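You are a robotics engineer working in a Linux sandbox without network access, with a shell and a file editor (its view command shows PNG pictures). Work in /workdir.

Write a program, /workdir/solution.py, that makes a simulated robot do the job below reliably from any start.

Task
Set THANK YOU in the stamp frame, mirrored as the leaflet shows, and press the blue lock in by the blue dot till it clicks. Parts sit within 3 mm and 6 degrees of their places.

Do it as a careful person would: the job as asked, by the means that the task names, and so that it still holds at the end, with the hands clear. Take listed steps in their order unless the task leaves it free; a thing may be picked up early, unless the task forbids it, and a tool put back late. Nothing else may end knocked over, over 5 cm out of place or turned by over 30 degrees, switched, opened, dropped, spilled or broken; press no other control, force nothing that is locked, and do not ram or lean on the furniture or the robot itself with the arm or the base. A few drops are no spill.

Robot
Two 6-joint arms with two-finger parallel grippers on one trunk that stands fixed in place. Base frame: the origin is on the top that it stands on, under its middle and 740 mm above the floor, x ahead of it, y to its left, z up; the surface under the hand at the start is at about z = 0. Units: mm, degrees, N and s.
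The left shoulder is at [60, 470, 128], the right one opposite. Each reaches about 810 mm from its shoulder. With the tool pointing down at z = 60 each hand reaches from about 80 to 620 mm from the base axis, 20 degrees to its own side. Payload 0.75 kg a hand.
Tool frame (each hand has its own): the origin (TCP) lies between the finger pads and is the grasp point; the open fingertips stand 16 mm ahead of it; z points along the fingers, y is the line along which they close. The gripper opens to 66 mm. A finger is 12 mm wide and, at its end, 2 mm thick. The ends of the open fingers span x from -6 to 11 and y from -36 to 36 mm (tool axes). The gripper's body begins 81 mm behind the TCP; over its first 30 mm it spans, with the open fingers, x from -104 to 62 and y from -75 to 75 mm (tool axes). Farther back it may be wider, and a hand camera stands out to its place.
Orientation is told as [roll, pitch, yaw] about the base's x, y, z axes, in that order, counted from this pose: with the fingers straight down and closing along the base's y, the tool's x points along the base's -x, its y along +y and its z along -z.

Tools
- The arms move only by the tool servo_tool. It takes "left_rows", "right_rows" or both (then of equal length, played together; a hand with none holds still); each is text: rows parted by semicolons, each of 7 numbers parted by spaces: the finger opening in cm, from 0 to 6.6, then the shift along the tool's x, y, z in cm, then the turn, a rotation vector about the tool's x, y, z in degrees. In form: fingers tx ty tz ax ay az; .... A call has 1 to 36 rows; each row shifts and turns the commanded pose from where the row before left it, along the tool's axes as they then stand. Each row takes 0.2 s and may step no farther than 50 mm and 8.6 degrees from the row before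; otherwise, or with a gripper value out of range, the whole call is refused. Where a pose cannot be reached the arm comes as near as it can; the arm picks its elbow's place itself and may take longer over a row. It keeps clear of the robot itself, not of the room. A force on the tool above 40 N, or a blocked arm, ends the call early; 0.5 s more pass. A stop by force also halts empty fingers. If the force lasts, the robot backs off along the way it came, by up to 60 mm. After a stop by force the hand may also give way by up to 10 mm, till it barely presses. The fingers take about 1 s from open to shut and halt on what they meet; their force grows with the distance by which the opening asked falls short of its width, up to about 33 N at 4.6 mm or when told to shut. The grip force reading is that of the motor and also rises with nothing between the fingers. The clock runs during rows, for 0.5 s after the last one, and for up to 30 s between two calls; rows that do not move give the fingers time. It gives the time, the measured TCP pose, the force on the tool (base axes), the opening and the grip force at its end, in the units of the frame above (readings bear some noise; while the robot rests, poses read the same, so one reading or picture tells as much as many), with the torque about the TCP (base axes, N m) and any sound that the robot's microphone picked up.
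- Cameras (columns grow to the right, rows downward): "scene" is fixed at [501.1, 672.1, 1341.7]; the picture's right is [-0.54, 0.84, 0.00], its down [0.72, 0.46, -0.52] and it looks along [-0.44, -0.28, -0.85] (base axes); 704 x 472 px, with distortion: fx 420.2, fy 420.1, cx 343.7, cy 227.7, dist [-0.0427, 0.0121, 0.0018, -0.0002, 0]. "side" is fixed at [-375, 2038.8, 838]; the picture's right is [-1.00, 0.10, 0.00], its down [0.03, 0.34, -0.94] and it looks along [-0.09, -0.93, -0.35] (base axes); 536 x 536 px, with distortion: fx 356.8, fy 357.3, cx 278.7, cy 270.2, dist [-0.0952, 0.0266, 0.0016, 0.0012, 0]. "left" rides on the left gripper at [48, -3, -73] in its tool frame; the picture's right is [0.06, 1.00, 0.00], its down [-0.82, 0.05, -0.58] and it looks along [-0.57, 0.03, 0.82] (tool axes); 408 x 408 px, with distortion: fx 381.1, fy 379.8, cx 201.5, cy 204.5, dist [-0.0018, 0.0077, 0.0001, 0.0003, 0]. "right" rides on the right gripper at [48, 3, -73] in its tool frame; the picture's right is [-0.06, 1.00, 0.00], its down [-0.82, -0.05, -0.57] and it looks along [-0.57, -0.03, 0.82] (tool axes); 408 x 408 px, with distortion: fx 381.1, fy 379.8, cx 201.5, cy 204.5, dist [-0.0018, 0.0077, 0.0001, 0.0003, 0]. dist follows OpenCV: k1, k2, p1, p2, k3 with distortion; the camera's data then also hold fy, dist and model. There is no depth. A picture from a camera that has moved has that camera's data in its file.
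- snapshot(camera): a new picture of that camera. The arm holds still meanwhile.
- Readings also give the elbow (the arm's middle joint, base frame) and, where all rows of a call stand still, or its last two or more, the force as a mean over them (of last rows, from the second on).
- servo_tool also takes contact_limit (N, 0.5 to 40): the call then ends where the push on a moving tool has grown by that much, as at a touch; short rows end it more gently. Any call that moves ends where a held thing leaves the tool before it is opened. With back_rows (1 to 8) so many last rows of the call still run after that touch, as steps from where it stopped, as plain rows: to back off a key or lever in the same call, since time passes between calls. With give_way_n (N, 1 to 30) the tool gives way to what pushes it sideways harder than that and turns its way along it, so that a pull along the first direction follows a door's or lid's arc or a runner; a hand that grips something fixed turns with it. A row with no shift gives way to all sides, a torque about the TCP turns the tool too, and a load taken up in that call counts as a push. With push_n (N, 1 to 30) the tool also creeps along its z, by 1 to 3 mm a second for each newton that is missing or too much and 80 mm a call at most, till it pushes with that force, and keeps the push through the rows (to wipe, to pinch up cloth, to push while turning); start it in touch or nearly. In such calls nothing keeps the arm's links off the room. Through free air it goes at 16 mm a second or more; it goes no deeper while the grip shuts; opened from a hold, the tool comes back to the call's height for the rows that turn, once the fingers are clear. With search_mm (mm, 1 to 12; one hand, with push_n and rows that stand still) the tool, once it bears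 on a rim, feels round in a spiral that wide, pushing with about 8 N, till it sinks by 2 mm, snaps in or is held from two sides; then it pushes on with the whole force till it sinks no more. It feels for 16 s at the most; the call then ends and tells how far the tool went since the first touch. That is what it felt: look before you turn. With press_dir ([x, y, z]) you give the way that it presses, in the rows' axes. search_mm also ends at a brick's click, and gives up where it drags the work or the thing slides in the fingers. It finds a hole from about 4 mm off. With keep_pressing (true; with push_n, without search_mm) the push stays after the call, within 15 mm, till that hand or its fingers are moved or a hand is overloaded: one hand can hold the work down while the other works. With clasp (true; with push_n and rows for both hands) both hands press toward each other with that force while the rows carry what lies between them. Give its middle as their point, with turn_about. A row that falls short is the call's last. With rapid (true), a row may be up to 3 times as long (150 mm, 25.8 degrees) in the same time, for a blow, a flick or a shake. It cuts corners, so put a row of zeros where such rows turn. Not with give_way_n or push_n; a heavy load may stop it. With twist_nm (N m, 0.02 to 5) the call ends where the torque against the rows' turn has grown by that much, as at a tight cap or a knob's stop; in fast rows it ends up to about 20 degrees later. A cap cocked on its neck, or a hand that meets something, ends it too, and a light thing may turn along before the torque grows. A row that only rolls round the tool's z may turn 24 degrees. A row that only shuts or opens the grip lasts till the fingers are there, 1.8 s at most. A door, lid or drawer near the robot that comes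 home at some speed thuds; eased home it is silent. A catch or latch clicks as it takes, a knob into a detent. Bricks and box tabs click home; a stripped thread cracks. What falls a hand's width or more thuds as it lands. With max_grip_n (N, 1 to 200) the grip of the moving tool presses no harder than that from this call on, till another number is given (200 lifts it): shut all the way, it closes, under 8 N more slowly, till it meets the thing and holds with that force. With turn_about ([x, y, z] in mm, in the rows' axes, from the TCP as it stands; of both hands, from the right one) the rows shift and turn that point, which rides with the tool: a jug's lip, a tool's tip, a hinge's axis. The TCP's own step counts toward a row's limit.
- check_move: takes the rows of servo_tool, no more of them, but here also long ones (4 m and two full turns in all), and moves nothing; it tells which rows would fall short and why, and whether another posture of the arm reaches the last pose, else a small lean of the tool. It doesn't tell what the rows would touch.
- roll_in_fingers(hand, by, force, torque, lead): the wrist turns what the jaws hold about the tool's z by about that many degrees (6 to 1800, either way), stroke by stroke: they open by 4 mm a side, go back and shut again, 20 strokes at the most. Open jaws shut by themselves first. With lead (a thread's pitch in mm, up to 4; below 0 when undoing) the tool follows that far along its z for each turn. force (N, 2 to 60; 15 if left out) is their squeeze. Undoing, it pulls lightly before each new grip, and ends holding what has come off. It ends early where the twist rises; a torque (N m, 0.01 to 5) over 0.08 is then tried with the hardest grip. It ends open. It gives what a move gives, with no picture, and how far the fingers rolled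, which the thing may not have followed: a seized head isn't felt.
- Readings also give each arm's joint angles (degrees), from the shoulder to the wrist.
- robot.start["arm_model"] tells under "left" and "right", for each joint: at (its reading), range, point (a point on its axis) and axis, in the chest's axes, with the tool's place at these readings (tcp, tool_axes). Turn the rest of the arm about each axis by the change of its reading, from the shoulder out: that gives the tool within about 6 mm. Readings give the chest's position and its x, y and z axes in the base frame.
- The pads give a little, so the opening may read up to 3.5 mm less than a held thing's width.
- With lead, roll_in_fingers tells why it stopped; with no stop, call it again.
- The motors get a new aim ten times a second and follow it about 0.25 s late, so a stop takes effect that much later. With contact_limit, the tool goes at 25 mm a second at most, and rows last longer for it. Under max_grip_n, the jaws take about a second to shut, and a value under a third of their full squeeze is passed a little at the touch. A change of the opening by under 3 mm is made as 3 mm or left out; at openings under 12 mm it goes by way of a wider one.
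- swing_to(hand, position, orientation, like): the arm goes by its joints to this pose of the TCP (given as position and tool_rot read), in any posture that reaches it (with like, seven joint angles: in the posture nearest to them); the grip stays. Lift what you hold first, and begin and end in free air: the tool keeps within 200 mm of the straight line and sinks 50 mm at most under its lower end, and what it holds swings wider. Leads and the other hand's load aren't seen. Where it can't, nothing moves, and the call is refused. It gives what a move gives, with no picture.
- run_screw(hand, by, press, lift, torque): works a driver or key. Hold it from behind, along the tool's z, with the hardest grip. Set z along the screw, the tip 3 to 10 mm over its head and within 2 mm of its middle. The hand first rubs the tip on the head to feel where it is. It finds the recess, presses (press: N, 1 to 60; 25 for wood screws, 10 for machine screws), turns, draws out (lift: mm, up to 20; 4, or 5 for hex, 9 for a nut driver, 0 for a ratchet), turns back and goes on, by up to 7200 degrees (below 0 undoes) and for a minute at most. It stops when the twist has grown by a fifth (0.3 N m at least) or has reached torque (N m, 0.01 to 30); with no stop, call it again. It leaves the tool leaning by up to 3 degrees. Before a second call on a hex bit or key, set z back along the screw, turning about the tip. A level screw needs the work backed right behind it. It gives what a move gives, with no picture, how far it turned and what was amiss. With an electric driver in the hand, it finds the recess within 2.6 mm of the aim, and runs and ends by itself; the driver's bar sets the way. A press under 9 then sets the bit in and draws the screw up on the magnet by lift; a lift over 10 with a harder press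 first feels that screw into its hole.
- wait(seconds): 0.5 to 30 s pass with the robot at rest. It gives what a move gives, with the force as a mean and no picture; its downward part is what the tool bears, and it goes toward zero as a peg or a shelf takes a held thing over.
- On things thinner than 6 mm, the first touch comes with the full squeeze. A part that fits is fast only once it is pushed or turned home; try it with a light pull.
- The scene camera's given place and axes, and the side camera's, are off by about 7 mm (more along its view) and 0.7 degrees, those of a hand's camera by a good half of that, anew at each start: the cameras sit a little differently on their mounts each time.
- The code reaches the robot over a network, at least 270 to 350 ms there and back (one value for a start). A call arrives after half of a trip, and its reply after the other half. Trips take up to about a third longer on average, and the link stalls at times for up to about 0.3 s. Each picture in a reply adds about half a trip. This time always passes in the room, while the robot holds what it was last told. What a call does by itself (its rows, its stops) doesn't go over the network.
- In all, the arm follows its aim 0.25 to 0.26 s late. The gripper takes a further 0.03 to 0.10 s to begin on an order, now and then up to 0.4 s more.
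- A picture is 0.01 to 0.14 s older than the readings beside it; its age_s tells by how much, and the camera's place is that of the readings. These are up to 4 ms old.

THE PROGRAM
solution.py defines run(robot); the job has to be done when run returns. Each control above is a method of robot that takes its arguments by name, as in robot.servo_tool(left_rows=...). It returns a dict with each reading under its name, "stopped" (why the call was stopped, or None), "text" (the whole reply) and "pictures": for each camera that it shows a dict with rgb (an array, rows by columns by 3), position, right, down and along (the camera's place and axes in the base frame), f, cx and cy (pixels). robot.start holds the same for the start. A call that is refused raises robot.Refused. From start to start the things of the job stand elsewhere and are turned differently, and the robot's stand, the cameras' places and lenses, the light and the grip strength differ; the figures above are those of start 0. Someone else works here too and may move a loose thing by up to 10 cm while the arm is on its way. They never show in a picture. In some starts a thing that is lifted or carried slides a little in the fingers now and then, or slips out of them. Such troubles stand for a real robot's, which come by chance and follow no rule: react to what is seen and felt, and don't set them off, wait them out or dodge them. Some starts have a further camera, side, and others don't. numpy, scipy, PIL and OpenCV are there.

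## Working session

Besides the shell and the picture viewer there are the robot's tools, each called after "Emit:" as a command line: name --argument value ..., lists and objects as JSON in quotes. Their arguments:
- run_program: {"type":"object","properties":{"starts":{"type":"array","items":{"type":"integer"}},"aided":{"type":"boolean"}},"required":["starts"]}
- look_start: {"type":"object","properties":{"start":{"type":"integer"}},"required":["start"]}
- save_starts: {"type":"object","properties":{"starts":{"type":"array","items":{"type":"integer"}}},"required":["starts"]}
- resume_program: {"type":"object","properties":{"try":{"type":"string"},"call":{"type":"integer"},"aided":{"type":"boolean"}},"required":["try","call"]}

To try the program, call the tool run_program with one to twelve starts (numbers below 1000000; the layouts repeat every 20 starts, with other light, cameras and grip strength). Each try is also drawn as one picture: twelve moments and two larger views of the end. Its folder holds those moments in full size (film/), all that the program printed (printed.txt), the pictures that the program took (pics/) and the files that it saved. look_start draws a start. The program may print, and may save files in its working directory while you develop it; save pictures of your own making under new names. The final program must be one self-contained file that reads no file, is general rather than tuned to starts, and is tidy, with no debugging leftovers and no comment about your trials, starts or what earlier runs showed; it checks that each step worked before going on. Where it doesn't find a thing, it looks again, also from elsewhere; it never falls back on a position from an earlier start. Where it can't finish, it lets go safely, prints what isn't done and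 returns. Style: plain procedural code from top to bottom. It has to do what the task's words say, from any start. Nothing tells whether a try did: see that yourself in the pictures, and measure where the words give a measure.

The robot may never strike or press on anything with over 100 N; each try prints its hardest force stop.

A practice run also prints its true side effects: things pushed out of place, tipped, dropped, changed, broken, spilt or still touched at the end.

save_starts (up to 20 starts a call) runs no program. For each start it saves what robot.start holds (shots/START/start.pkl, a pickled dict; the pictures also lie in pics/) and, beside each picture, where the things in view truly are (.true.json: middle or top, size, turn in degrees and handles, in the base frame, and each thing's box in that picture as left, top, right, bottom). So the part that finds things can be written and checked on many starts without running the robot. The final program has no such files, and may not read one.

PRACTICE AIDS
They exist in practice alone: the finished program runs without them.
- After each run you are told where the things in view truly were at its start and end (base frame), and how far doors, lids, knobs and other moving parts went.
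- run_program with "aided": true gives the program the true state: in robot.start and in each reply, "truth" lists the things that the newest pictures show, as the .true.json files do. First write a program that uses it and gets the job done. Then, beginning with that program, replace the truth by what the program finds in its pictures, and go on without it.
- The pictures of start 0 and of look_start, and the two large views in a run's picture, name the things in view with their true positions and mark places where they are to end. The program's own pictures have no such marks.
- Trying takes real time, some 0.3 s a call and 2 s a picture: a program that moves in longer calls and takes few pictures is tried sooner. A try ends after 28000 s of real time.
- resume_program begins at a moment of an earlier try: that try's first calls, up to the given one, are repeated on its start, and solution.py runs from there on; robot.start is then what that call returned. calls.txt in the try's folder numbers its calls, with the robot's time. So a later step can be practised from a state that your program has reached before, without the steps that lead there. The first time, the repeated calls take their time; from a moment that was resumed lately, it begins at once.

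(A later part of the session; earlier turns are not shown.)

```bash
cd /workdir && cat p1.py p2.py
```

```text
"""Sets THANK YOU in the stamp frame and presses the blue lock in.

The hand cameras do all the seeing. The arms are calibrated on the frame and its
board, the parts are found by fitting their edges, and each part is then stood
up or handed over as needed, lowered into the channel and slid up to the last.

Lengths are in mm and angles in radians. Poses are 4 x 4 matrices, singly or in
stacks. A part's x runs along the line of type, its y is the letter's up and its
z points out of the printing face. The frame's axes are those of a set letter.
"""
import functools
import itertools
from types import SimpleNamespace

import cv2
import numpy as np
from scipy.optimize import least_squares
from scipy.spatial.transform import Rotation

DEG = np.pi / 180
X, Y, Z = np.eye(3)
CORNERS = np.array(list(itertools.product([-0.5, 0.5], repeat=3)))
INNARDS = np.array(list(itertools.product([-0.4, -0.2, 0, 0.2, 0.4], repeat=3)))

# The parts, in the order in which they are set, starting away from the blue dot.
LINE = ['T', 'H', 'A', 'N', 'K', 'spacer', 'Y', 'O', 'U', 'lock']
LETTER_WIDTHS = dict(T=18, H=20, A=24, N=22, K=19, Y=23, O=25, U=21, E=17, L=16, W=30)
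SIZES = {name: np.array([width, 28.0, 33.0]) for name, width in LETTER_WIDTHS.items()}
SIZES.update(spacer=np.array([12.0, 28.0, 28.0]), lock=np.array([16.0, 28.0, 29.0]),
             unread=np.array([22.0, 28.0, 33.0]))
ARC = np.column_stack([np.cos(np.linspace(0, 2 * np.pi, 33)), np.sin(np.linspace(0, 2 * np.pi, 33))])
# The strokes of the mirrored letters, in a square from -1 to 1.
STROKES = dict(
    A=[[(-1, -1), (0, 1), (1, -1)], [(-0.67, -0.35), (0.67, -0.35)]],
    E=[[(-1, 1), (1, 1), (1, -1), (-1, -1)], [(1, 0), (-0.65, 0)]],
    H=[[(-1, 1), (-1, -1)], [(1, 1), (1, -1)], [(-1, 0), (1, 0)]],
    K=[[(1, 1), (1, -1)], [(-1, 1), (1, -0.2)], [(0.35, 0.19), (-1, -1)]],
    L=[[(1, 1), (1, -1), (-1, -1)]],
    N=[[(-1, 1), (-1, -1), (1, 1), (1, -1)]],
    O=[ARC],
    T=[[(-1, 1), (1, 1)], [(0, 1), (0, -1)]],
    U=[[(-1, 1), *(ARC[16:] * [1, 0.7] - [0, 0.3]), (1, 1)]],
    W=[[(-1, 1), (-0.5, -1), (0, 0.6), (0.5, -1), (1, 1)]],
    Y=[[(-1, 1), (0, 0), (1, 1)], [(0, 0), (0, -1)]])
INK_HEIGHT, INK_RELIEF = 18.6, 1.9
BEVEL = 0.25
BOARD_SIZE = np.array([540.0, 280.0, 12.0])
FRAME_SIZE = np.array([230.0, 52.0, 26.0])
LEAFLET_SIZE = np.array([590.0, 100.0, 300.0])
LEAFLET_LEAN = 33 * DEG
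CHANNEL_SIZE = np.array([201.2, 28.5, 14.5])
DOT_X = -108.9
BOARD_TOP = BOARD_SIZE[2]
FRAME_TOP = BOARD_TOP + FRAME_SIZE[2]
CHANNEL_FLOOR = FRAME_TOP - CHANNEL_SIZE[2]
PARTS_TOP = 58.0
ENTRY_GAP = 7.0
ENTRY_HEIGHT = CHANNEL_SIZE[2] + 4

# The arms.
SIDE = dict(left=1, right=-1)
UPPER_ARM, FOREARM, WRIST_TO_TCP = np.hypot(300, 60), 300.0, 200.0
ELBOW_KINK = np.arctan2(60, 300)
TOOL_DOWN = np.diag([-1.0, 1.0, -1.0, 1.0])
WIDE_OPEN = 66.0
FINGER_ROOM = 6.5
PAD_GIVE = 0.9
FINGERTIP = np.array([3.3, 0.0, 16.0])
# Cross-sections of a finger: the tool's z, its span in x, and its span in y beyond half the opening.
FINGER_SECTIONS = [(16, (-1.6, 8.3), (0, 2.1)), (-30, (-17.5, 18), (4.2, 20.4)), (-60, (-30, 27), (6, 27))]
# The gripper's rail, motor, camera and wrist, as opposite corners in the tool's axes.
HAND_BOXES = [((-32, -78, -104), (26, 78, -76)), ((-104, -24, -135), (-30, 24, -84)),
              ((36, -16, -100), (64, 16, -64)), ((-36, -32, -230), (36, 32, -104))]
PARKED = np.array([0, -15, 105, 0, 90, 0]) * DEG


# ---------------------------------------------------------------- geometry

def make_pose(rotation=np.eye(3), position=(0, 0, 0)):
    rotation, position = np.asarray(rotation, float), np.asarray(position, float)
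    pose = np.zeros(np.broadcast_shapes(rotation.shape[:-2], position.shape[:-1]) + (4, 4))
    pose[..., :3, :3], pose[..., :3, 3], pose[..., 3, 3] = rotation, position, 1
    return pose


def shift(vector):
    return make_pose(position=vector)


def turn(axis, angle=1.0):
    """The pose that turns about an axis, or by a rotation vector."""
    vector = np.asarray(axis) * np.asarray(angle)[..., None]
    matrices = Rotation.from_rotvec(vector.reshape(-1, 3)).as_matrix()
    return make_pose(matrices.reshape(vector.shape + (3,)))


def invert(pose):
    back = np.swapaxes(pose[..., :3, :3], -1, -2)
    return make_pose(back, -(back @ pose[..., :3, 3:])[..., 0])


def carry(pose, points):
    """Points given in a pose's axes, in the axes that the pose is given in."""
    return points @ np.swapaxes(pose[..., :3, :3], -1, -2) + pose[..., None, :3, 3]


def nudge(pose, step):
    """A pose shifted and turned on the spot by six numbers in the base's axes."""
    rotation = turn(step[..., 3:6])[..., :3, :3] @ pose[..., :3, :3]
    return make_pose(rotation, pose[..., :3, 3] + step[..., :3])


def difference(pose, origin):
    """The step that nudges origin to pose."""
    rotation = pose[..., :3, :3] @ np.swapaxes(origin[..., :3, :3], -1, -2)
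    vector = Rotation.from_matrix(rotation.reshape(-1, 3, 3)).as_rotvec()
    return np.concatenate([pose[..., :3, 3] - origin[..., :3, 3],
                           vector.reshape(rotation.shape[:-1])], -1)


def length(vector):
    return np.linalg.norm(vector, axis=-1)


def unit(vector):
    return vector / (length(vector)[..., None] + 1e-12)


def ramp(value, low, high):
    """0 at low, 1 at high."""
    return np.clip((value - low) / (high - low), 0, 1)


def grid(*axes):
    return np.array(list(itertools.product(*axes)), float)


def box_distance(points, pose, size):
    """How far points lie outside a box; negative inside."""
    beyond = np.abs((points - pose[:3, 3]) @ pose[:3, :3]) - size / 2
    return length(np.maximum(beyond, 0)) + np.minimum(beyond.max(-1), 0)


def box_turns():
    """The turns that leave the spacer or the lock looking the same."""
    halves = [turn(Z, 0), turn(Z, np.pi), turn(X, np.pi), turn(Y, np.pi)]
    return np.array(halves + [half @ turn(X, np.pi / 2) for half in halves])


def nearest_turn(pose, turns, other):
    """Of the poses that the turns give, the one most like another."""
    return (pose @ turns)[length(difference(pose @ turns, other)[:, 3:]).argmin()]


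def slot(name):
    """A part's place in the frame's axes, with the line tight against the channel's far end."""
    before = sum(SIZES[other][0] for other in LINE[:LINE.index(name)])
    width, _, height = SIZES[name]
    return shift([CHANNEL_SIZE[0] / 2 - before - width / 2, 0, FRAME_SIZE[2] / 2 - CHANNEL_SIZE[2] + height / 2])


# ---------------------------------------------------------------- kinematics

def shoulder(hand):
    return np.array([60.0, 470.0 * SIDE[hand], 128.0])


def forward(hand, joints):
    swing, lift, elbow, twist, bend, roll = np.moveaxis(joints, -1, 0)
    upper = turn(Z, swing) @ turn(Y, lift + ELBOW_KINK)
    fore = turn(Z, swing) @ turn(Y, lift + elbow)
    tool = fore @ turn(Z, twist) @ turn(Y, bend) @ turn(Z, roll)
    tool[..., :3, 3] = (shoulder(hand) + UPPER_ARM * upper[..., :3, 2]
                        + FOREARM * fore[..., :3, 2] + WRIST_TO_TCP * tool[..., :3, 2])
    return tool


def inverse(hand, tool):
    """Joint angles with the elbow up; the arm is stretched where the pose is too far."""
    wrist = tool[..., :3, 3] - WRIST_TO_TCP * tool[..., :3, 2] - shoulder(hand)
    cosine = (length(wrist) ** 2 - UPPER_ARM ** 2 - FOREARM ** 2) / (2 * UPPER_ARM * FOREARM)
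    fold = np.arccos(np.clip(cosine, -1, 1))
    swing = np.arctan2(wrist[..., 1], wrist[..., 0])
    lift = (np.arctan2(length(wrist[..., :2]), wrist[..., 2])
            - np.arctan2(FOREARM * np.sin(fold), UPPER_ARM + FOREARM * np.cos(fold)))
    rest = turn(Y, -lift - fold) @ turn(Z, -swing) @ tool
    return np.stack([swing, lift - ELBOW_KINK, fold + ELBOW_KINK,
                     np.arctan2(rest[..., 1, 2], rest[..., 0, 2]),
                     np.arccos(np.clip(rest[..., 2, 2], -1, 1)),
                     np.arctan2(rest[..., 2, 1], -rest[..., 2, 0])], -1)


def gravity_loads(joints):
    """How gravity loads the shoulder, the elbow and the two joints after it, each on a scale of about 1."""
    _, lift, elbow, twist, bend, _ = np.moveaxis(joints, -1, 0)
    upper, fore = np.sin(lift + ELBOW_KINK), np.sin(lift + elbow)
    tool = np.cos(lift + elbow) * np.cos(twist) * np.sin(bend) + fore * np.cos(bend)
    return np.stack([0.6 * upper + 0.36 * fore + 0.1 * tool - 0.8, 0.9 * fore + 0.25 * tool - 0.8,
                     np.sin(twist) * np.sin(bend), tool], -1)


def joint_errors(joints, calibration):
    """How far the joints truly stand from their readings: offsets, and sag under gravity."""
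    errors = np.broadcast_to(calibration[:6], joints.shape).copy()
    errors[..., 1:5] += gravity_loads(joints) * calibration[6:10]
    return errors


def friction_band(joints):
    """Reading minus command lies in a band: its middle and half width. A joint turns only at the band's edge."""
    loads = gravity_loads(joints)
    middle = np.array([0, 1.44, 0.48, 0.07, -0.06, 0]) + loads[..., :1] * [0, 1.6, 0, 0, 0, 0] + loads[..., 3:] * [0, 0, 0, 0, 0.3, 0]
    half = np.array([0.17, 1.2, 0.48, 0.22, 0.19, 0.21]) + loads[..., :1] * [0, 0.7, 0, 0, 0, 0]
    return middle * DEG, half * DEG


def true_pose(arm, joints):
    return forward(arm.hand, joints + joint_errors(joints, arm.calibration))


def joints_for(arm, tool):
    joints = inverse(arm.hand, tool)
    return joints - joint_errors(joints - joint_errors(joints, arm.calibration), arm.calibration)


def nominal_mount(hand):
    side = SIDE[hand]
    return shift([47.8, -3 * side, -73.7]) @ turn(Z, (90 - 3.45 * side) * DEG) @ turn(X, -35.1 * DEG)


def camera_mount(arm):
    return nudge(nominal_mount(arm.hand), arm.calibration[10:])


def strain(joints):
    """A cost that grows toward the limits of the joints and is infinite beyond them."""
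    low = np.array([-120, -45, 22, -95, 15, -169]) * DEG
    high = np.array([120, 80, 140, 95, 119, 169]) * DEG
    margin = np.minimum(joints - low, high - joints) / (np.array([10, 10, 25, 50, 12, 15]) * DEG)
    return np.where((margin > 0).all(-1), (np.clip(1 - margin, 0, 1) ** 2).sum(-1), np.inf)


# ---------------------------------------------------------------- clearance

def box_surface(low, high, spacing):
    low, high = np.array(low, float), np.array(high, float)
    points = grid(*[np.linspace(a, b, int((b - a) / spacing) + 2) for a, b in zip(low, high)])
    return points[((points == low) | (points == high)).any(1)]


def box_corners(boxes):
    return np.vstack([grid(*zip(low, high)) for low, high in boxes])


def finger_points(opening):
    points = []
    for side in (-1, 1):
        tip, middle, root = finger_corners(opening, side).reshape(3, 4, 3)
        rings = [tip + (middle - tip) * part for part in (0, 0.13, 0.27, 0.45, 0.7, 1)] + [(middle + root) / 2, root]
        points += rings + [(ring[:2].mean(0), ring[2:].mean(0)) for ring in rings[2:]]
    return np.vstack(points)


@functools.cache
def finger_outline():
    """The fingertips as seen along the line on which they close."""
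    tip, middle, _ = finger_corners(0, 1).reshape(3, 4, 3)[:, :2] * [1, 0, 1]
    return np.linspace(tip, middle, 31).reshape(-1, 3)


@functools.cache
def body_points():
    points = np.vstack([box_surface(low, high, 26) for low, high in HAND_BOXES[:3]])
    return np.vstack([points[points[:, 2] > -120], box_surface(*HAND_BOXES[3], 70)])


def slab(top):
    return shift([300, 0, top - 100]), np.array([3000, 3000, 200])


def leaflet_box(world):
    return world.leaflet @ shift(LEAFLET_SIZE * [0, 0.5, 0.5]), LEAFLET_SIZE


def frame_boxes(world):
    """The frame's four walls, its floor and its stops."""
    solids = [([0, side * 20.1, 0], [230, 11.8, 26]) for side in (-1, 1)] + [([side * 107.8, 0, 0], [14.4, 52, 26]) for side in (-1, 1)]
    solids += [([0, 0, -7.25], [230, 52, 11.5]), ([0, 0, -9], [252, 30, 8]), ([0, 0, -9], [30, 74, 8])]
    return [(world.frame @ shift(middle), np.array(size)) for middle, size in solids]


def line_boxes(world):
    return [(world.frame @ slot(name), SIZES[name]) for name in LINE[:world.count]]


def part_boxes(world, skip=None):
    return [(thing.pose, thing.size) for thing in world.things if thing is not skip] + line_boxes(world)


def obstacles(world, skip=None):
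    """The boxes that a hand keeps clear of, as poses and sizes. At first it stays high and near."""
    trunk = (shift([-20, 0, 500]), np.array([140, 140, 1000]))
    if world.leaflet is None:
        return [trunk, slab(90), (shift([1060, 0, 0]), np.array([1000, 2000, 1000]))]
    return [trunk, slab(0), leaflet_box(world), (world.board, BOARD_SIZE)] + frame_boxes(world) + part_boxes(world, skip)


def clearance(tools, points, boxes):
    """The least distance, up to 30 mm, from points that ride on each tool pose to the boxes."""
    middle = (points.min(0) + points.max(0)) / 2
    radius = length(points - middle).max()
    middles = carry(tools, middle[None])[:, 0]
    gaps = np.full(len(tools), 30.0)
    for pose, size in boxes:
        near = box_distance(middles, pose, size) < radius + 30
        if near.any():
            local = carry((invert(pose) @ tools[near]).astype(np.float32), points.astype(np.float32))
            beyond = np.abs(local) - (size / 2).astype(np.float32)
            gaps[near] = np.minimum(gaps[near], beyond.max(-1).min(-1))
    return gaps


def hand_points(arm):
    """The gripper with whatever it holds."""
    points = [finger_points(arm.width), body_points()]
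    if arm.held is not None:
        points.append(carry(arm.grip, CORNERS * arm.held.size))
    return np.vstack(points)


# ---------------------------------------------------------------- moving

def listen(world, reply):
    sounds = [line for line in reply['text'].splitlines() if line.startswith('heard')]
    world.clicked |= any('snap' in sound or 'click' in sound for sound in sounds)
    return reply


def closing_axis(grip):
    return np.abs(grip[1, :3]).argmax()


def holding(arm):
    return arm.held is not None and arm.width > arm.held.size[closing_axis(arm.grip)] - 5


def note_reply(world, reply):
    world.reply = listen(world, reply)
    for arm in world.arms:
        rotation = Rotation.from_euler('xyz', reply[arm.hand + '_tool_rot'], degrees=True).as_matrix()
        arm.reading = make_pose(rotation, reply[arm.hand + '_position']) @ TOOL_DOWN
        arm.joints = inverse(arm.hand, arm.reading)
        if holding(arm):
            world.last_seen[arm.held.name] = arm.reading @ arm.grip
        arm.width = float(np.clip(reply[arm.hand + '_gripper_width'], 0, WIDE_OPEN))


def whereabouts(arm):
    """The tool's true pose. The skew is how its last picture's pose differed from its reading."""
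    return true_pose(arm, inverse(arm.hand, nudge(arm.reading, arm.skew)))


def effort(hand, path):
    """How many rows each step of a path through joint space needs."""
    poses = forward(hand, path)
    steps = difference(poses[1:], poses[:-1])
    return np.maximum(length(steps[:, :3]) / 47, length(steps[:, 3:]) / (8.2 * DEG)) + 1e-6


def play(world, arm, commands, **options):
    """Runs through commanded joint angles, a row or more each. False if the robot ended the move early."""
    path = np.vstack([arm.command, commands])
    counts = np.ceil(effort(arm.hand, path)).astype(int)
    pieces = [np.linspace(start, end, count + 1)[1:] for start, end, count in zip(path, commands, counts)]
    poses = forward(arm.hand, np.vstack([arm.command, *pieces]))
    steps = difference(invert(poses[:-1]) @ poses[1:], np.eye(4)) / [10, 10, 10, DEG, DEG, DEG]
    rows = [' '.join(f'{value:.4f}' for value in [arm.opening / 10, *step]) for step in steps]
    for first in range(0, len(rows), 36):
        note_reply(world, world.robot.servo_tool(**{arm.hand + '_rows': ';'.join(rows[first:first + 36])}, **options))
        if world.reply['stopped'] or 'out of reach' in world.reply['text']:
            arm.command, arm.in_step = arm.joints, False
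            return False
    arm.command = commands[-1]
    return True


def drive(world, arm, path):
    """Takes the readings along a path. Each joint is led across its friction band a row before it has to turn,
    and one that is stuck beyond the band keeps some of that further lead for its first few degrees."""
    path = np.vstack([arm.joints, path])
    middle, half = friction_band(path)
    lead = arm.command - arm.joints + middle[0]
    senses = [np.clip(lead / half[0], -1, 1)]
    stuck = np.clip(lead - senses[0] * half[0], -0.5 * DEG, 0.5 * DEG)
    for step in np.diff(path, axis=0):
        senses.append(np.clip(senses[-1] + step / (0.05 * DEG), -1, 1))
    senses = np.array(senses[1:] + senses[-1:])
    further = stuck * (stuck * senses > 0) * np.exp(-np.abs(path - path[0]) / (2 * DEG))
    return play(world, arm, path - middle + senses * half + further)


def set_fingers(world, arm, opening):
    arm.opening = opening
    play(world, arm, arm.command[None])


def swing(world, arm, joints):
    """Goes to joint angles by an absolute command, so that the rows which follow start from a known pose."""
    tool = forward(arm.hand, joints)
    angles = Rotation.from_matrix((tool @ TOOL_DOWN)[:3, :3]).as_euler('xyz', degrees=True)
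    try:
        note_reply(world, world.robot.swing_to(hand=arm.hand, position=tool[:3, 3].tolist(), orientation=angles.tolist(),
                                               like=list(world.reply[arm.hand + '_joint angles'])))
    except world.robot.Refused:
        return
    arm.in_step = not world.reply['stopped']
    arm.command = joints if arm.in_step else arm.joints


def route(world, arm, goal):
    """A path through joint space to the goal, arched as high as it takes to stay clear of everything."""
    parts = np.linspace(0, 1, 61)[:, None]
    boxes, points, best = obstacles(world, arm.held) + [slab(PARTS_TOP)], hand_points(arm), None
    for lift, elbow in [(0, 0), (-5, 0), (-12, 6), (-22, 16), (-35, 35)]:
        arch = np.sqrt(np.abs(np.sin(np.pi * parts))) * np.array([0, lift, elbow, 0, 0, 0]) * DEG
        path = arm.joints + parts * (goal - arm.joints) + arch
        gaps = clearance(true_pose(arm, path), points, boxes)
        if best is None or gaps.min() > best[0]:
            best = gaps.min(), path
        if gaps.min() >= min(gaps[0], gaps[-1], 24) - 2:
            break
    progress = np.r_[0, np.cumsum(1.08 * effort(arm.hand, best[1]))]
    pace = np.r_[0.5, np.ones(int(progress[-1])), 0.5, 0.15]
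    marks = np.cumsum(pace) / pace.sum() * progress[-1]
    return np.column_stack([np.interp(marks, progress, angles) for angles in best[1].T])


def move_joints(world, arm, joints):
    """A move through free air, which begins by parking the other arm."""
    other = world.arms[arm is world.arms[0]]
    if np.abs(joints - PARKED).max() > 1e-6 and np.abs(other.joints - PARKED).max() > 8 * DEG:
        move_joints(world, other, PARKED)
    arm.skew = np.zeros(6)
    for _ in range(3):
        if not arm.in_step:
            swing(world, arm, arm.joints - [0, 3 * DEG, 0, 0, 0, 0])
        if drive(world, arm, route(world, arm, joints)) and np.abs(arm.joints - joints).max() < 2.3 * DEG:
            return
        arm.in_step = False


def travel(world, arm, tool):
    move_joints(world, arm, joints_for(arm, tool))


def glide(world, arm, tool, pace=8.0):
    """A straight move at a pace in mm a row."""
    here = whereabouts(arm)
    way = difference(tool, here)
    count = int(max(length(way[:3]) / pace, length(way[3:]) / (4 * DEG))) + 1
    parts = np.cumsum(np.r_[np.ones(count), 0.3]) / (count + 0.3)
    readings = forward(arm.hand, joints_for(arm, nudge(here, way * parts[:, None])))
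    return drive(world, arm, inverse(arm.hand, nudge(readings, -arm.skew)))


def tip_miss(arm, tool):
    """How the fingertips are shifted and turned from where a tool pose would put them, in the tool's axes."""
    return difference(invert(tool @ shift(FINGERTIP)) @ whereabouts(arm) @ shift(FINGERTIP), np.eye(4))


def place_tool(world, arm, tool, tolerances):
    """Glides to a pose and corrects what friction leaves over, until the fingertips are within
    tolerance along each of the tool's axes. False if something is in the way."""
    for _ in range(4):
        if not glide(world, arm, tool):
            return False
        miss = tip_miss(arm, tool)
        if length(miss[:3]) > 8:
            return False
        if (np.abs(miss) < [*tolerances, *[1.5 * DEG] * 3]).all():
            break
    return True


def rise(world, arm, direction=Z):
    """Draws the hand straight out until it and its load are above all the parts."""
    here = whereabouts(arm)
    way = (PARTS_TOP + 12 - carry(here, hand_points(arm))[:, 2].min()) / direction[2]
    return way < 8 or glide(world, arm, shift(direction * way) @ here, pace=12)


def look(world, arm):
    shot = listen(world, world.robot.snapshot(camera=arm.hand))['pictures'][arm.hand]
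    view = make_view(arm, shot, arm.width)
    arm.skew = difference(forward(arm.hand, view.joints), arm.reading)
    read_colours(view)
    return view
```

```bash
cd /workdir && cat p6.py p9.py
```

```text
# ---------------------------------------------------------------- planning

def symmetries(name):
    """The turns that leave a part fit for its place. The lock doesn't catch when it is upside down."""
    return box_turns()[:8 if name == 'spacer' else 2 if name in ('H', 'N', 'O', 'lock') else 1]


def is_next(world, thing):
    return thing.name == LINE[world.count]


def in_line(world, thing):
    """Whether a part looks to be in the channel about at its place. The parts that follow push it home."""
    if thing.name not in LINE:
        return False
    turns = symmetries(thing.name) if thing.name in STROKES else box_turns()
    step = difference(nearest_turn(invert(world.frame) @ thing.pose, turns, np.eye(4)), slot(thing.name))
    return (np.abs(step[:3]) < [4, 4, 5]).all() and length(step[3:]) < 8 * DEG


def shortfall(gap, least, ample):
    """A cost that grows as a gap falls from ample to the least allowed."""
    return np.where(gap < least, np.inf, 3 * ramp(gap, ample, least) ** 2)


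def rate(arm, tools, hovers, opening, boxes):
    """The cost of tool poses and the poses above them: strain, slant, and want of room for the hand."""
    costs = strain(joints_for(arm, tools)) + 0.5 * strain(joints_for(arm, hovers)) + 1.5 * (1 + tools[:, 2, 2])
    for points, least, ample in [(finger_points(opening), 0, 7), (body_points(), 5, 20)]:
        possible = np.isfinite(costs)
        costs[possible] += shortfall(clearance(tools[possible], points, boxes), least, ample)
    return costs


def staying_bonus(arm, hovers):
    """Favours the plan that the hand is already following."""
    steps = difference(hovers, whereabouts(arm))
    return 1.0 * ramp(length(steps[:, 3:]), 20 * DEG, 6 * DEG) * ramp(length(steps[:, :2]), 90, 10)


def raised(poses, sizes):
    """The shift that lifts parts at these poses above all the others."""
    return shift(Z * (PARTS_TOP + 10 + half_height(poses, sizes) - poses[..., 2, 3])[..., None])


def turns_left(name, poses):
    """How many quarter turns it takes to stand parts at these poses up. An unread part should lie."""
    if name == 'unread':
        return 1 + 0.5 * np.abs(poses[..., 2, 2])
    return np.arccos(np.clip((poses[..., None, :, :] @ symmetries(name))[..., 2, 2].max(-1), -1, 1)) / (np.pi / 2)


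def slot_plans(world, arm, part, grips, opening):
    """For each grip, the cost of setting the part straight into the frame, and the turn that it goes in with.
    The shut fingers should not meet the line before the part does, and the camera should see the part's side."""
    costs = np.full((len(grips), len(symmetries(part.name))), np.inf)
    if is_next(world, part):
        place = world.frame @ slot(part.name)
        tools = place @ invert(grips[:, None] @ symmetries(part.name))
        upright = (tools[..., 2, 2] < -np.cos(24 * DEG)) & (np.abs(tools[..., :3, 1] @ place[:3, 1]) > 0.95)
        if upright.any():
            tools = tools[upright]
            hovers = raised(place, part.size) @ tools
            gaps = clearance(shift(2 * Z) @ tools, finger_outline(), line_boxes(world))
            eyes = (invert(place) @ tools @ camera_mount(arm))[:, :3, 3]
            costs[upright] = (rate(arm, tools, hovers, opening, obstacles(world, part))
                              + shortfall(gaps, -1 if part.name == 'lock' else -4, 3)
                              + 2 * ramp(np.abs(eyes[:, 0]) - part.size[0] / 2, 28, 8))
            if arm.held is not None:
                costs[upright] -= staying_bonus(arm, hovers)
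    return costs.min(1), symmetries(part.name)[costs.argmin(1)]


def stances(part):
    """The six ways for a part to stand on the board, and what each costs in further handling."""
    faces = np.array([turn(Z, 0), turn(X, np.pi)] + [turn(axis, side * np.pi / 2) for axis in (X, Y) for side in (-1, 1)])
    return shift(Z * (BOARD_TOP + half_height(faces, part.size))[:, None]) @ faces, 6 + 12 * turns_left(part.name, faces)


def stance_costs(part, grips, opening):
    """What each stance would cost with each grip on an empty board."""
    poses, further = stances(part)
    tools = poses @ invert(grips)[:, None]
    costs = further + 1.5 * (1 + tools[..., 2, 2])
    for points, least, ample in [(finger_points(opening)[:8], 0, 7), (box_corners(HAND_BOXES), 5, 20)]:
        costs += shortfall((tools[..., 2, :3] @ points.T).min(-1) + tools[..., 2, 3] - BOARD_TOP, least, ample)
    return costs


def open_spots(world, part):
    """Spots on the board to put a part down on, with costs that favour room and easy reach."""
    spots = carry(world.board, grid(np.arange(-240, 241, 20), np.arange(-110, 111, 20), [-BOARD_TOP / 2]))
    boxes = part_boxes(world, part) + [(world.frame, FRAME_SIZE)]
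    room = np.min([box_distance(spots + 22 * Z, pose, size) for pose, size in boxes], 0)
    reach = strain(joints_for(world.arms[0], shift(spots + 60 * Z) @ turn(Z, -np.pi / 3) @ TOOL_DOWN))
    costs = 0.5 * shortfall(room, 28, 55) + ramp(room, 100, 30) + np.minimum(reach, 3) + world.whim[:len(spots)]
    chosen = []
    for k in np.argsort(costs)[:max(np.isfinite(costs).sum(), 1)]:
        if len(chosen) < 24 and all(length(spots[k] - spots[other]) > 35 for other in chosen):
            chosen.append(k)
    return spots[chosen], costs[chosen]


def onward_costs(world, part, places):
    """What it would cost to take a part up again from places of one stance: from above if it is upright, and
    else slanting in on its printing face, with the camera below or above the fingers."""
    alike = symmetries(part.name)
    places = places @ alike[(places[0] @ alike)[:, 2, 2].argmax()]
    rise = places[0, 2, 2]
    sides = places[:, :3, 2 if abs(rise) < 0.5 else 0]
    spots = shift(places[:, :3, 3] + 2 * Z) @ turn(Z, np.arctan2(sides[:, 1], sides[:, 0]))
    costs = []
    for slant, roll in [(54, np.pi), (36, 0)]:
        tools = spots @ turn(Y, slant * DEG * (rise < 0.5)) @ turn(Z, roll) @ TOOL_DOWN @ shift(-FINGERTIP)
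        costs.append(rate(world.arms[0], tools, tools @ shift(-60 * Z), 28 + 2 * FINGER_ROOM, obstacles(world, part)))
    return np.minimum(np.min(costs, 0), 10)


def board_plan(world, arm, part, grip, opening, spots):
    """The cheapest way to stand a held part on the board: its cost and the part's pose, or None."""
    poses, further = stances(part)
    bare, least, best = stance_costs(part, grip[None], opening)[0], np.inf, None
    for stance in np.argsort(bare):
        if bare[stance] >= least + 1:
            break
        places = (shift(spots[0])[:, None] @ turn(Z, np.arange(0, 360, 20) * DEG) @ poses[stance]).reshape(-1, 4, 4)
        tools = places @ invert(grip)
        hovers = raised(places, part.size) @ tools
        costs = further[stance] + np.repeat(spots[1], 18) + world.whim[:len(places)]
        costs += rate(arm, tools, hovers, opening, obstacles(world, part))
        if np.isfinite(costs).any():
            costs[np.isfinite(costs)] += 0.7 * onward_costs(world, part, places[np.isfinite(costs)])
        if arm.held is not None:
            costs -= staying_bonus(arm, hovers)
        if costs.min() < least:
            least, best = costs.min(), places[costs.argmin()]
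    return least, best


def grips_across(part, axis):
    """Grips that close along one of the part's axes, as its poses in the tool's axes, by orientation
    and by the fingertips' place on it. Also what each costs for a poor hold."""
    across = [turn(Z, np.pi / 2), turn(Z, 0), turn(X, np.pi / 2)][axis]
    turns = (turn(Y, np.arange(0, 360, 7.5) * DEG) @ np.array([across, turn(X, np.pi) @ across])[:, None]).reshape(-1, 4, 4)
    turns = turns[(part.pose @ invert(turns))[:, 2, 2] < -np.cos(58 * DEG)]
    offsets = grid([-8, -5, -2.5, 0, 2.5, 5, 8], [0], np.arange(-8, 11, 2))
    grips = shift(FINGERTIP + offsets) @ turns[:, None]
    pad = carry(invert(grips), FINGERTIP + grid([-3.5, 0, 3.5], [0], [-1, -4, -7, -10]))
    bite = ramp((part.size / 2 - np.abs(pad)).min(-1), -1.5, 2.5).mean(-1)
    return grips, shortfall(bite, 0.45, 1) + 0.003 * (offsets ** 2).sum(1)


def best_grasp(world, part, room):
    """The arm and grasp that bring a part toward its place at the least cost, or None. The open fingers have
    so much room on each side of it, and when shut they must not pinch a neighbour too."""
    options = []
    for arm, axis in itertools.product(world.arms, range(3)):
        opening = part.size[axis] + 2 * room
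        grips, costs = grips_across(part, axis)
        good = np.isfinite(costs)
        if not good.any():
            continue
        tools = part.pose @ invert(grips[good])
        back = np.maximum((PARTS_TOP + 12 - carry(tools, FINGERTIP[None])[:, 0, 2]) / -tools[:, 2, 2], 40)
        hovers = tools @ shift(-Z * back[:, None])
        costs[good] += rate(arm, tools, hovers, opening, obstacles(world, part)) - staying_bonus(arm, hovers)
        costs[good] += shortfall(clearance(tools, finger_outline(), part_boxes(world, part)), 2, 6)
        hover_poses, direct, staged = np.zeros_like(grips), np.full(costs.shape, np.inf), np.full(costs.shape, np.inf)
        hover_poses[good], good = hovers, np.isfinite(costs)
        if good.any():
            direct[good] = slot_plans(world, arm, part, grips[good], opening)[0]
            staged[good] = stance_costs(part, grips[good], opening).min(1)
        for row, k in enumerate((costs + np.minimum(direct, staged)).argmin(1)):
            options.append(SimpleNamespace(arm=arm, grip=grips[row, k], hover=hover_poses[row, k], opening=opening,
                                           cost=costs[row, k], direct=direct[row, k], staged=staged[row, k]))
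    options.sort(key=lambda option: option.cost + min(option.direct, option.staged))
    best, least, spots = None, np.inf, open_spots(world, part)
    for rank, option in enumerate(options):
        if option.cost + min(option.direct, option.staged) >= least - 0.1 * rank:
            break
        if option.staged < option.direct:
            option.staged = board_plan(world, option.arm, part, option.grip, option.opening, spots)[0]
        if option.cost + min(option.direct, option.staged) < least:
            best, least = option, option.cost + min(option.direct, option.staged)
    return best


# ---------------------------------------------------------------- the job

def tries_at(world, thing):
    """How often the robot has gone for something in this place since the line last grew."""
    return sum(count == world.count and length(thing.pose[:3, 3] - place) < 25 for count, place in world.tried)


def known(world, name):
    """The likeliest of the listed things with this name, or None."""
    named = [thing for thing in world.things if thing.name == name and (tries_at(world, thing) < 4 or in_line(world, thing))]
    return max(named, key=lambda thing: thing.score + in_line(world, thing) - 0.2 * tries_at(world, thing), default=None)


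def survey(world):
    """Looks the board and its surroundings over, row by row."""
    spots = grid(np.linspace(290, -290, 5), [-135, 0, 125], [10]).reshape(5, 3, 3)
    spots[1::2] = spots[1::2, ::-1]
    for spot in carry(world.board, spots.reshape(-1, 3)):
        view = look_at(world, [world.arms[int(spot[1] < 0)]], spot, 290)
        if view is not None:
            learn_grey(world, view)
            observe(world, view)


def search(world, name, scatter):
    """Looks for a part from new places, beginning where it was last seen, until it or a new unread block turns up."""
    unread = sum(thing.name == 'unread' for thing in world.things)
    start = world.last_seen.get(name, world.board)[:3, 3]
    spots = carry(world.board, grid(np.linspace(-420, 420, 7), [-260, -135, 0, 125], [10]))
    spots[:, :2] += world.random.normal(0, scatter, (len(spots), 2))
    for spot in [start * [1, 1, 0], *spots[np.argsort(length(spots - start))]]:
        view = look_at(world, world.arms, spot, 290)
        if view is not None:
            observe(world, view)
        if known(world, name) or (name in STROKES and sum(thing.name == 'unread' for thing in world.things) > unread):
            return


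def examine(world, thing):
    """Looks at an unread block from above and from both ends. Gives it back if it is still unread."""
    for end in (0, 1, -1):
        along = thing.pose[:3, 2] * [1, 1, 0]
        if end == 1:
            ends = along * np.sign(thing.pose[2, 2] + 0.01)
        direction = Z if end == 0 else Z + 1.2 * end * ends
        view = look_at(world, world.arms, thing.pose[:3, 3], 160, direction=direction)
        if view is not None:
            observe(world, view)
        thing = successor(world, thing)
        if thing is None or thing.name != 'unread':
            return None
    return thing


def move_part(world, part):
    world.whim = world.random.uniform(0, 0.3, 500)
    world.tried.append((world.count, part.pose[:3, 3]))
    arm = pick_up(world, part)
    if arm is not None:
        deliver(world, arm)
    for arm in world.arms:
        withdraw(world, arm)


def strays(world):
    """The loose things that lie in or on the frame, from the blue dot's end on."""
    things = [thing for thing in world.things if box_distance(thing.pose[:3, 3], world.frame, FRAME_SIZE + [0, 0, 80]) < 0]
    return sorted(things, key=lambda thing: thing.pose[:3, 3] @ world.frame[:3, 0])


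def work_on(world, name, attempt):
    """Takes the next step toward setting a part."""
    part = known(world, name)
    unread = [thing for thing in world.things if thing.name == 'unread' and tries_at(world, thing) < 4]
    in_the_way = [thing for thing in strays(world) if tries_at(world, thing) < 3]
    if part is not None and in_line(world, part) and turns_left(name, part.pose) < 0.5:
        if name == 'lock':
            press_lock(world, part)
        else:
            look_again(world, part.pose[:3, 3])
    elif in_the_way:
        move_part(world, in_the_way[0])
    elif part is not None:
        move_part(world, part)
    elif name in STROKES and unread:
        block = min(unread, key=lambda thing: abs(thing.size[0] - SIZES[name][0]) + 10 * tries_at(world, thing))
        world.tried.append((world.count, block.pose[:3, 3]))
        block = examine(world, block)
        if block is not None:
            move_part(world, block)
    else:
        search(world, name, min(8 * attempt, 40))
        world.tried = []


def make_world(robot):
    arms = [SimpleNamespace(hand=hand, calibration=np.zeros(16), skew=np.zeros(6), opening=WIDE_OPEN, in_step=False,
                            held=None, grip=None, gives=[], grey=np.zeros(3), greys=[]) for hand in SIDE]
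    world = SimpleNamespace(robot=robot, arms=arms, things=[], last_seen={}, tried=[], frame=None, board=None, leaflet=None,
                            count=0, doubts={}, clicked=False, random=np.random.default_rng(0))
    note_reply(world, robot.start)
    for arm in arms:
        arm.command = arm.joints
    return world


def do_job(world):
    """Gives what is left undone, or None."""
    if not (find_frame(world) and calibrate(world)):
        return 'the stamp frame was not found, so nothing is set'
    world.leaflet = world.board @ shift([0, 180, -BOARD_TOP / 2]) @ turn(X, -LEAFLET_LEAN)
    survey(world)
    attempts = dict.fromkeys(LINE, 0)
    while not world.clicked and attempts[LINE[world.count]] < 24:
        name = LINE[world.count]
        work_on(world, name, attempts[name])
        attempts[name] += 1
    missing = LINE[world.count:-1] + ([] if world.clicked else ['lock'])
    return 'not set: ' + ', '.join(missing) if missing else None


def run(robot):
    world = make_world(robot)
    swing(world, world.arms[1], PARKED)
    undone = do_job(world)
    for arm in world.arms:
        move_joints(world, arm, PARKED)
    print('Not done: ' + undone if undone else 'THANK YOU is set and the lock has clicked.')
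```

```bash
cd /workdir && cat p7.py devtail.py devhooks.py brief.sh seg.sh
```

```text
# ---------------------------------------------------------------- handling

def successor(world, thing):
    """What the list now holds in a thing's place, or None."""
    same = [other for other in world.things if family(other.name) == family(thing.name)
            and length(other.pose[:3, 3] - thing.pose[:3, 3]) < 18]
    return min(same, key=lambda other: length(other.pose[:3, 3] - thing.pose[:3, 3]), default=None)


def look_again(world, spot):
    """Looks closely at a spot, from a new direction each time."""
    view = look_at(world, world.arms, spot, 170, direction=np.r_[world.random.uniform(-0.5, 0.5, 2), 1])
    if view is not None:
        observe(world, view)


def withdraw(world, arm):
    rise(world, arm, -whereabouts(arm)[:3, 2])


def let_go(world, arm, place=None):
    """Opens the fingers, lists the part at its place or where the hand left it, draws back and looks."""
    part, width = arm.held, arm.held.size[closing_axis(arm.grip)]
    part.pose, part.shown, part.doubts = whereabouts(arm) @ arm.grip if place is None else place, 0.5, 0
    if holding(arm):
        keep(world, part)
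    arm.held = None
    set_fingers(world, arm, width + 2 * FINGER_ROOM)
    withdraw(world, arm)
    observe(world, look(world, arm))


def weigh_width(arm):
    """What the fingers' opening tells: the give of the pads, an unread block's width, or which side of the lock they hold."""
    part, axis = arm.held, closing_axis(arm.grip)
    width = arm.width + np.median(arm.gives or [PAD_GIVE])
    if part.name == 'unread' and axis == 0 and 12 < width < 32:
        part.size = np.r_[width, part.size[1:]]
    elif part.name == 'lock' and axis > 0 and (width > 28.5) != (axis == 2):
        arm.grip = arm.grip @ turn(X, np.pi / 2)
    elif part.name in STROKES and abs(width - part.size[axis]) < 1.2:
        arm.gives.append(part.size[axis] - arm.width)
    return abs(width - part.size[axis]) < 3.5 or (part.name == 'unread' and 12 < width < 36)


def close_on(world, part, grasp):
    """Goes the last of the way, shuts the fingers and lifts. False if they hold nothing of the part's width."""
    arm, axis = grasp.arm, closing_axis(grasp.grip)
    if not place_tool(world, arm, part.pose @ invert(grasp.grip), (2, 2, 2.5)):
        withdraw(world, arm)
        observe(world, look(world, arm))
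        return False
    grip = invert(whereabouts(arm)) @ part.pose
    set_fingers(world, arm, 0)
    closing = grip[:3, axis] * np.sign(grip[1, axis])
    arm.held, arm.grip = part, nudge(grip, np.r_[-grip[1, 3] * Y, np.cross(closing, Y)])
    world.things = [thing for thing in world.things if thing is not part]
    if not weigh_width(arm):
        let_go(world, arm)
        return False
    rise(world, arm)
    return True


def pick_up(world, part):
    """Closes in on a part, looking at each stage, and plans anew after the first look or if it has moved.
    Gives the arm that holds it, or None."""
    name, planned_for = part.name, part.pose
    for stage in range(7):
        moved = difference(part.pose, planned_for)
        if stage < 2 or length(moved[:3]) > 4 or length(moved[3:]) > 8 * DEG:
            grasp, planned_for = best_grasp(world, part, FINGER_ROOM) or best_grasp(world, part, FINGER_ROOM / 2), part.pose
        if grasp is None:
            look_again(world, part.pose[:3, 3])
            return None
        arm, tool = grasp.arm, part.pose @ invert(grasp.grip)
        step = difference(invert(tool) @ whereabouts(arm), np.eye(4))
        short = FINGERTIP[2] + 5 - carry(grasp.grip, CORNERS * part.size)[:, 2].min()
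        lined_up = stage > 0 and length(step[3:]) < 16 * DEG and length(step[:2]) < 18 and step[2] > -150
        if lined_up and step[2] > -short - 10 and length(step[3:]) < 9 * DEG and length(step[:2]) < 6:
            return arm if close_on(world, part, grasp) else None
        arm.opening = grasp.opening
        if lined_up:
            glide(world, arm, tool @ shift(-short * Z))
        else:
            for any_arm in world.arms:
                withdraw(world, any_arm)
            travel(world, arm, grasp.hover)
        observe(world, look(world, arm))
        part = successor(world, part)
        if part is None or part.name != name:
            return None
    return None


def check_load(world, arm):
    """Looks at the held part and at what lies below it. None if the part is gone."""
    view = look(world, arm)
    if not holding(arm):
        return None
    measure_grip(world, view)
    observe(world, view)
    return view


def put_down(world, arm, place):
    """Lowers the held part until it stands on the board."""
    glide(world, arm, shift(8 * Z) @ place @ invert(arm.grip))
    for _ in range(3):
        glide(world, arm, shift(-2 * Z) @ place @ invert(arm.grip), pace=4)
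        if (whereabouts(arm) @ arm.grip)[2, 3] < place[2, 3] + 2:
            break
        place = shift(-1.5 * Z) @ place


def tool_at(world, arm, along, above):
    """The tool's pose that holds its part so far along the channel from its place, and so far above it."""
    return world.frame @ shift([along, 0, above]) @ slot(arm.held.name) @ invert(arm.grip)


def line_up(world, arm, along):
    """Holds the part just above the channel, and corrects its place until one picture of part and frame
    shows it right. False if the part is gone, has tipped in the fingers, or is no longer the next."""
    for _ in range(3):
        place_tool(world, arm, tool_at(world, arm, along, ENTRY_HEIGHT), (2, 0.8, 2.5))
        view = check_load(world, arm)
        if view is None or not is_next(world, arm.held):
            return False
        step = difference(invert(world.frame) @ view.tool @ arm.grip, slot(arm.held.name))
        if length(step[3:]) > 12 * DEG:
            return False
        if abs(step[1]) < 1 and length(step[3:]) < 2.5 * DEG and -2 < step[0] - along < 3.5:
            break
    return True


def set_in_channel(world, arm):
    """Lowers the held part into the channel a little short of the line, and slides it up to it. The lock has
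    no room for that: it goes up to the line first, and down along its end. False if the part doesn't go in."""
    for attempt in range(3):
        stops = [-ENTRY_GAP, 0.5 + attempt] if arm.held.name == 'lock' else [-ENTRY_GAP]
        if not all(line_up(world, arm, along) for along in stops):
            return False
        glide(world, arm, tool_at(world, arm, stops[-1], 3), pace=3)
        if difference(whereabouts(arm), tool_at(world, arm, 0, 0))[2] < 10:
            if arm.held.name != 'lock':
                glide(world, arm, tool_at(world, arm, 2, 1), pace=3)
            return True
        glide(world, arm, shift(8 * Z) @ whereabouts(arm))
    return False


def press_lock(world, lock):
    """Presses on the lock with shut fingertips. The arm is soft: the deeper it aims, the harder it presses.
    A lock that doesn't click is upside down, and is listed so."""
    top = world.frame @ slot('lock') @ shift([-2, 0, lock.size[2] / 2])
    tools = top @ turn(Z, np.arange(4) * np.pi / 2) @ TOOL_DOWN @ shift(-FINGERTIP)
    hovers = shift(32 * Z) @ tools
    costs = [rate(arm, tools, hovers, 0, obstacles(world, lock)) - staying_bonus(arm, hovers) for arm in world.arms]
    index, best = np.unravel_index(np.argmin(costs), np.shape(costs))
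    arm, tool = world.arms[index], invert(world.frame) @ tools[best]
    arm.opening = WIDE_OPEN
    travel(world, arm, hovers[best])
    view = look(world, arm)
    observe(world, view)
    if successor(world, lock) is not lock or not plain_top_shows(world, view, 'lock'):
        return
    set_fingers(world, arm, 0)
    for depth in (12, 17):
        if not world.clicked and place_tool(world, arm, shift(10 * Z) @ world.frame @ tool, (1.5, 1.5, 2.5)):
            glide(world, arm, shift(-depth * Z) @ world.frame @ tool, pace=3)
    if not world.clicked:
        lock.pose = world.last_seen['lock'] = lock.pose @ turn(X, np.pi)
    glide(world, arm, hovers[best])
    set_fingers(world, arm, WIDE_OPEN)


def as_it_hangs(arm, spots):
    """The held part's pose at the nearest spot, unturned, with it or the hand just touching the board."""
    here = whereabouts(arm)
    spot = spots[length(spots - here[:3, 3]).argmin()]
    drop = carry(here, hand_points(arm))[:, 2].min() - BOARD_TOP - 2
    return shift([*(spot - here[:3, 3])[:2], -drop]) @ here @ arm.grip


def deliver(world, arm):
    """Takes the held part into the frame if the grip allows it, and else to the board, turned toward upright."""
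    part, to_frame, refused = arm.held, True, False
    opening = part.size[closing_axis(arm.grip)] + 2 * FINGER_ROOM
    for stages_left in reversed(range(8)):
        if check_load(world, arm) is None:
            break
        spots = open_spots(world, part)
        cost, place = board_plan(world, arm, part, arm.grip, opening, spots)
        direct, symmetry = slot_plans(world, arm, part, arm.grip[None], opening)
        to_frame = to_frame and not refused and stages_left > 0 and direct[0] < cost + 2
        if to_frame:
            arm.grip = arm.grip @ symmetry[0]
            place = world.frame @ shift(-ENTRY_GAP * X) @ slot(part.name)
        elif place is None:
            place = as_it_hangs(arm, spots[0])
        hover = raised(place, part.size) @ place @ invert(arm.grip)
        step = difference(hover, whereabouts(arm))
        if length(step[:3]) > 30 or length(step[3:]) > 15 * DEG:
            travel(world, arm, hover)
            if stages_left:
                continue
        if not to_frame:
            put_down(world, arm, place)
            break
        if set_in_channel(world, arm):
            let_go(world, arm, world.frame @ slot(part.name))
            return
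        refused = True
        rise(world, arm)
    let_go(world, arm)
    if refused:
        look_again(world, (world.frame @ slot(part.name))[:3, 3])


# ======== development logging only
import pickle as _pk, time as _time, traceback as _tb, os as _os
np.set_printoptions(linewidth=220, suppress=True, precision=2)
_LOG = []
_DBG = []
def dbg(*a):
    _DBG.append('[%d] ' % len(_LOG) + ' '.join(str(x) for x in a))
class _Rec:
    def __init__(s, robot):
        s._r = robot; s.start = robot.start; s.Refused = robot.Refused
    def __getattr__(s, name):
        def call(**kw):
            try:
                r = getattr(s._r, name)(**kw)
            except s.Refused as e:
                _LOG.append((name, kw, 'REFUSED ' + str(e))); dbg('REFUSED', name, e); raise
            _LOG.append((name, kw, {k: v for k, v in r.items() if k != 'pictures'}))
            if name == 'snapshot':
                _LOG[-1][2]['pictures'] = {c: {**p, 'rgb': cv2.imencode('.png', p['rgb'])[1]} for c, p in r['pictures'].items()}
            else:
                extra = [l for l in r['text'].split('\n') if l and not l.startswith(('left_', 'right_', 'chest', 'time_s', 'left joints allow', 'right joints allow'))]
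                if extra or r['stopped']: dbg(name, 'STOPPED' if r['stopped'] else '', r['stopped'] or '', extra)
            return r
        return call
_run = run
def _wrap(name, after):
    f = globals()[name]
    def g(*a, **k):
        r = f(*a, **k); after(r, *a, **k); return r
    globals()[name] = g
def _save(robot):
    _pk.dump(({k: v for k, v in robot.start.items() if k != 'pictures'}, _LOG), open('calls.pkl', 'wb'))
    open('dbg.txt', 'w').write('\n'.join(_DBG) + '\n')
def run(robot):
    t = _time.process_time()
    try:
        _run(_Rec(robot))
    except Exception:
        print(_tb.format_exc()[-1500:])
    finally:
        print('calls', len(_LOG), 'pics', sum(l[0] == 'snapshot' for l in _LOG), 'cpu %.0f' % (_time.process_time() - t))
        _save(robot)
_U = np.array([1, 1, 1, DEG, DEG, DEG])
def _t(p): return 'None' if p is None else '%s%s ln%.0f s%.2f' % (p.name, p.pose[:3, 3].round(1), np.degrees(lean(p.pose)), p.score)
def _pre(name, before):
    f = globals()[name]
    def g(*a, **k):
        before(*a, **k); return f(*a, **k)
    globals()[name] = g
_STATES = {}
def _state(w, *a):
    r, w.robot = w.robot, None
    rep, w.reply = w.reply, {k: v for k, v in w.reply.items() if k != 'pictures'}
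    _STATES[len(_LOG)] = _pk.dumps(w); w.robot = r; w.reply = rep
    _pk.dump(_STATES, open('states.pkl', 'wb')) if a and a[0] == 'save' else None
_WORLD = []
_wrap('make_world', lambda r, robot: _WORLD.append(r))
_save0 = _save
def _save(robot):
    _save0(robot); _pk.dump(_STATES, open('states.pkl', 'wb'))
_pre('look', _state)
_wrap('sight_landmark', lambda r, w, v, lm: r or dbg('not seen', lm))
_wrap('move_joints', lambda r, w, a, j: dbg('  travel', a.hand, np.degrees(j).round(0), 'err', np.degrees(a.joints - j).round(1), 'tcp', a.reading[:3, 3].round(0)))
_wrap('glide', lambda r, w, a, t, **k: dbg('    glide', (t @ shift(FINGERTIP))[:3, 3].round(0), 'miss', (difference(whereabouts(a) @ shift(FINGERTIP), t @ shift(FINGERTIP)) / _U).round(1), 'F', np.round(w.reply[a.hand + '_contact_force'])))
_wrap('swing', lambda r, w, a, j: dbg('  swing', a.hand, 'err', np.degrees(a.joints - j).round(1)))
_wrap('survey', lambda r, w: dbg('SURVEY', '; '.join(_t(t) for t in w.things)))
_pre('work_on', lambda w, n, k: (_state(w), dbg('WORK', n, k, _t(known(w, n)), 't=%.0f' % w.reply['time_s'])))
_pre('search', lambda w, n, k: dbg('SEARCH', n))
_wrap('examine', lambda r, w, t: dbg('EXAMINED', _t(t), '->', _t(successor(w, t))))
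_wrap('best_grasp', lambda r, w, p, m: dbg('  grasp', _t(p), 'NONE' if r is None else '%s ax%d tilt %.0f c%.1f d%.1f s%.1f off %s' % (r.arm.hand, closing_axis(r.grip), np.degrees(np.arccos(-(p.pose @ invert(r.grip))[2, 2])), r.cost, r.direct, r.staged, (r.grip[:3, 3] - FINGERTIP)[::2])))
_wrap('set_fingers', lambda r, w, a, o: dbg('  fingers %.0f -> %.1f' % (o, a.width)))
_mg = measure_grip
def measure_grip(w, v):
    g = v.arm.grip; r = _mg(w, v); dbg('  grip %.2f' % r, 'change', (difference(v.arm.grip, g) / _U).round(1), 'at', (v.arm.grip[:3, 3] - FINGERTIP).round(1), 'w', v.arm.width); return r
_rf = follow_frame
def follow_frame(w, v, d):
    g = w.frame; r = _rf(w, v, d); c = (difference(w.frame, g) / _U)[[0, 1, 2, 5]].round(1)
    if np.abs(c).max() > 1.2: dbg('  frame', r, c)
    return r
_wrap('line_up', lambda r, w, a, l: dbg('  line_up', r, l, (difference(invert(w.frame) @ whereabouts(a) @ a.grip, slot(a.held.name)) / _U).round(1)))
_pre('press_lock', lambda w, l: dbg('PRESS'))
_wrap('set_in_channel', lambda r, w, a: dbg('  ENTER', r))
_pre('put_down', lambda w, a, p: dbg('  PUT', p[:3, 3].round(0), 'turns %.1f' % turns_left(a.held.name, p)))
_wrap('as_it_hangs', lambda r, a, s: dbg('  AS IT HANGS'))
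_wrap('let_go', lambda r, w, a, *p: dbg('  RELEASED count', w.count, w.doubts if any(w.doubts.values()) else ''))
_wrap('pick_up', lambda r, w, p: r is None and dbg('  PICK FAILED'))
#!/bin/sh
# brief.sh RUN : one line per work step
awk '/SURVEY/{next} /WORK/{if(l)print l; l=$0; sub(/WORK /,"",l); next} /ENTER/{l=l" E:"$NF} /PICK FAILED/{l=l" PICKFAIL"} /NONE/{l=l" NONE"} /PUT/{l=l" PUT"$NF} /STOPPED/{l=l" STOP"} /SEARCH/{l=l" SEARCH"} /EXAMINED/{l=l" EXAM"} /PRESS/{l=l" PRESS"} /heard/{l=l" "$NF} /HANGS/{l=l" HANGS"} /RELEASED/{l=l" c"$4} /REFUSED/{l=l" REFUSED"} /out of reach/{l=l" REACH"} END{print l}' runs/$1*/dbg.txt | sed 's/  */ /g; s/\[ /[/g'
#!/bin/sh
# seg.sh RUN lo hi
awk -F'[][]' -v a=$2 -v b=$3 '$2>=a && $2<=b' runs/$1*/dbg.txt | sed 's/  */ /g; s/\[ /[/g; s/\. / /g; s/\.\]/]/g' | cut -c1-170
```

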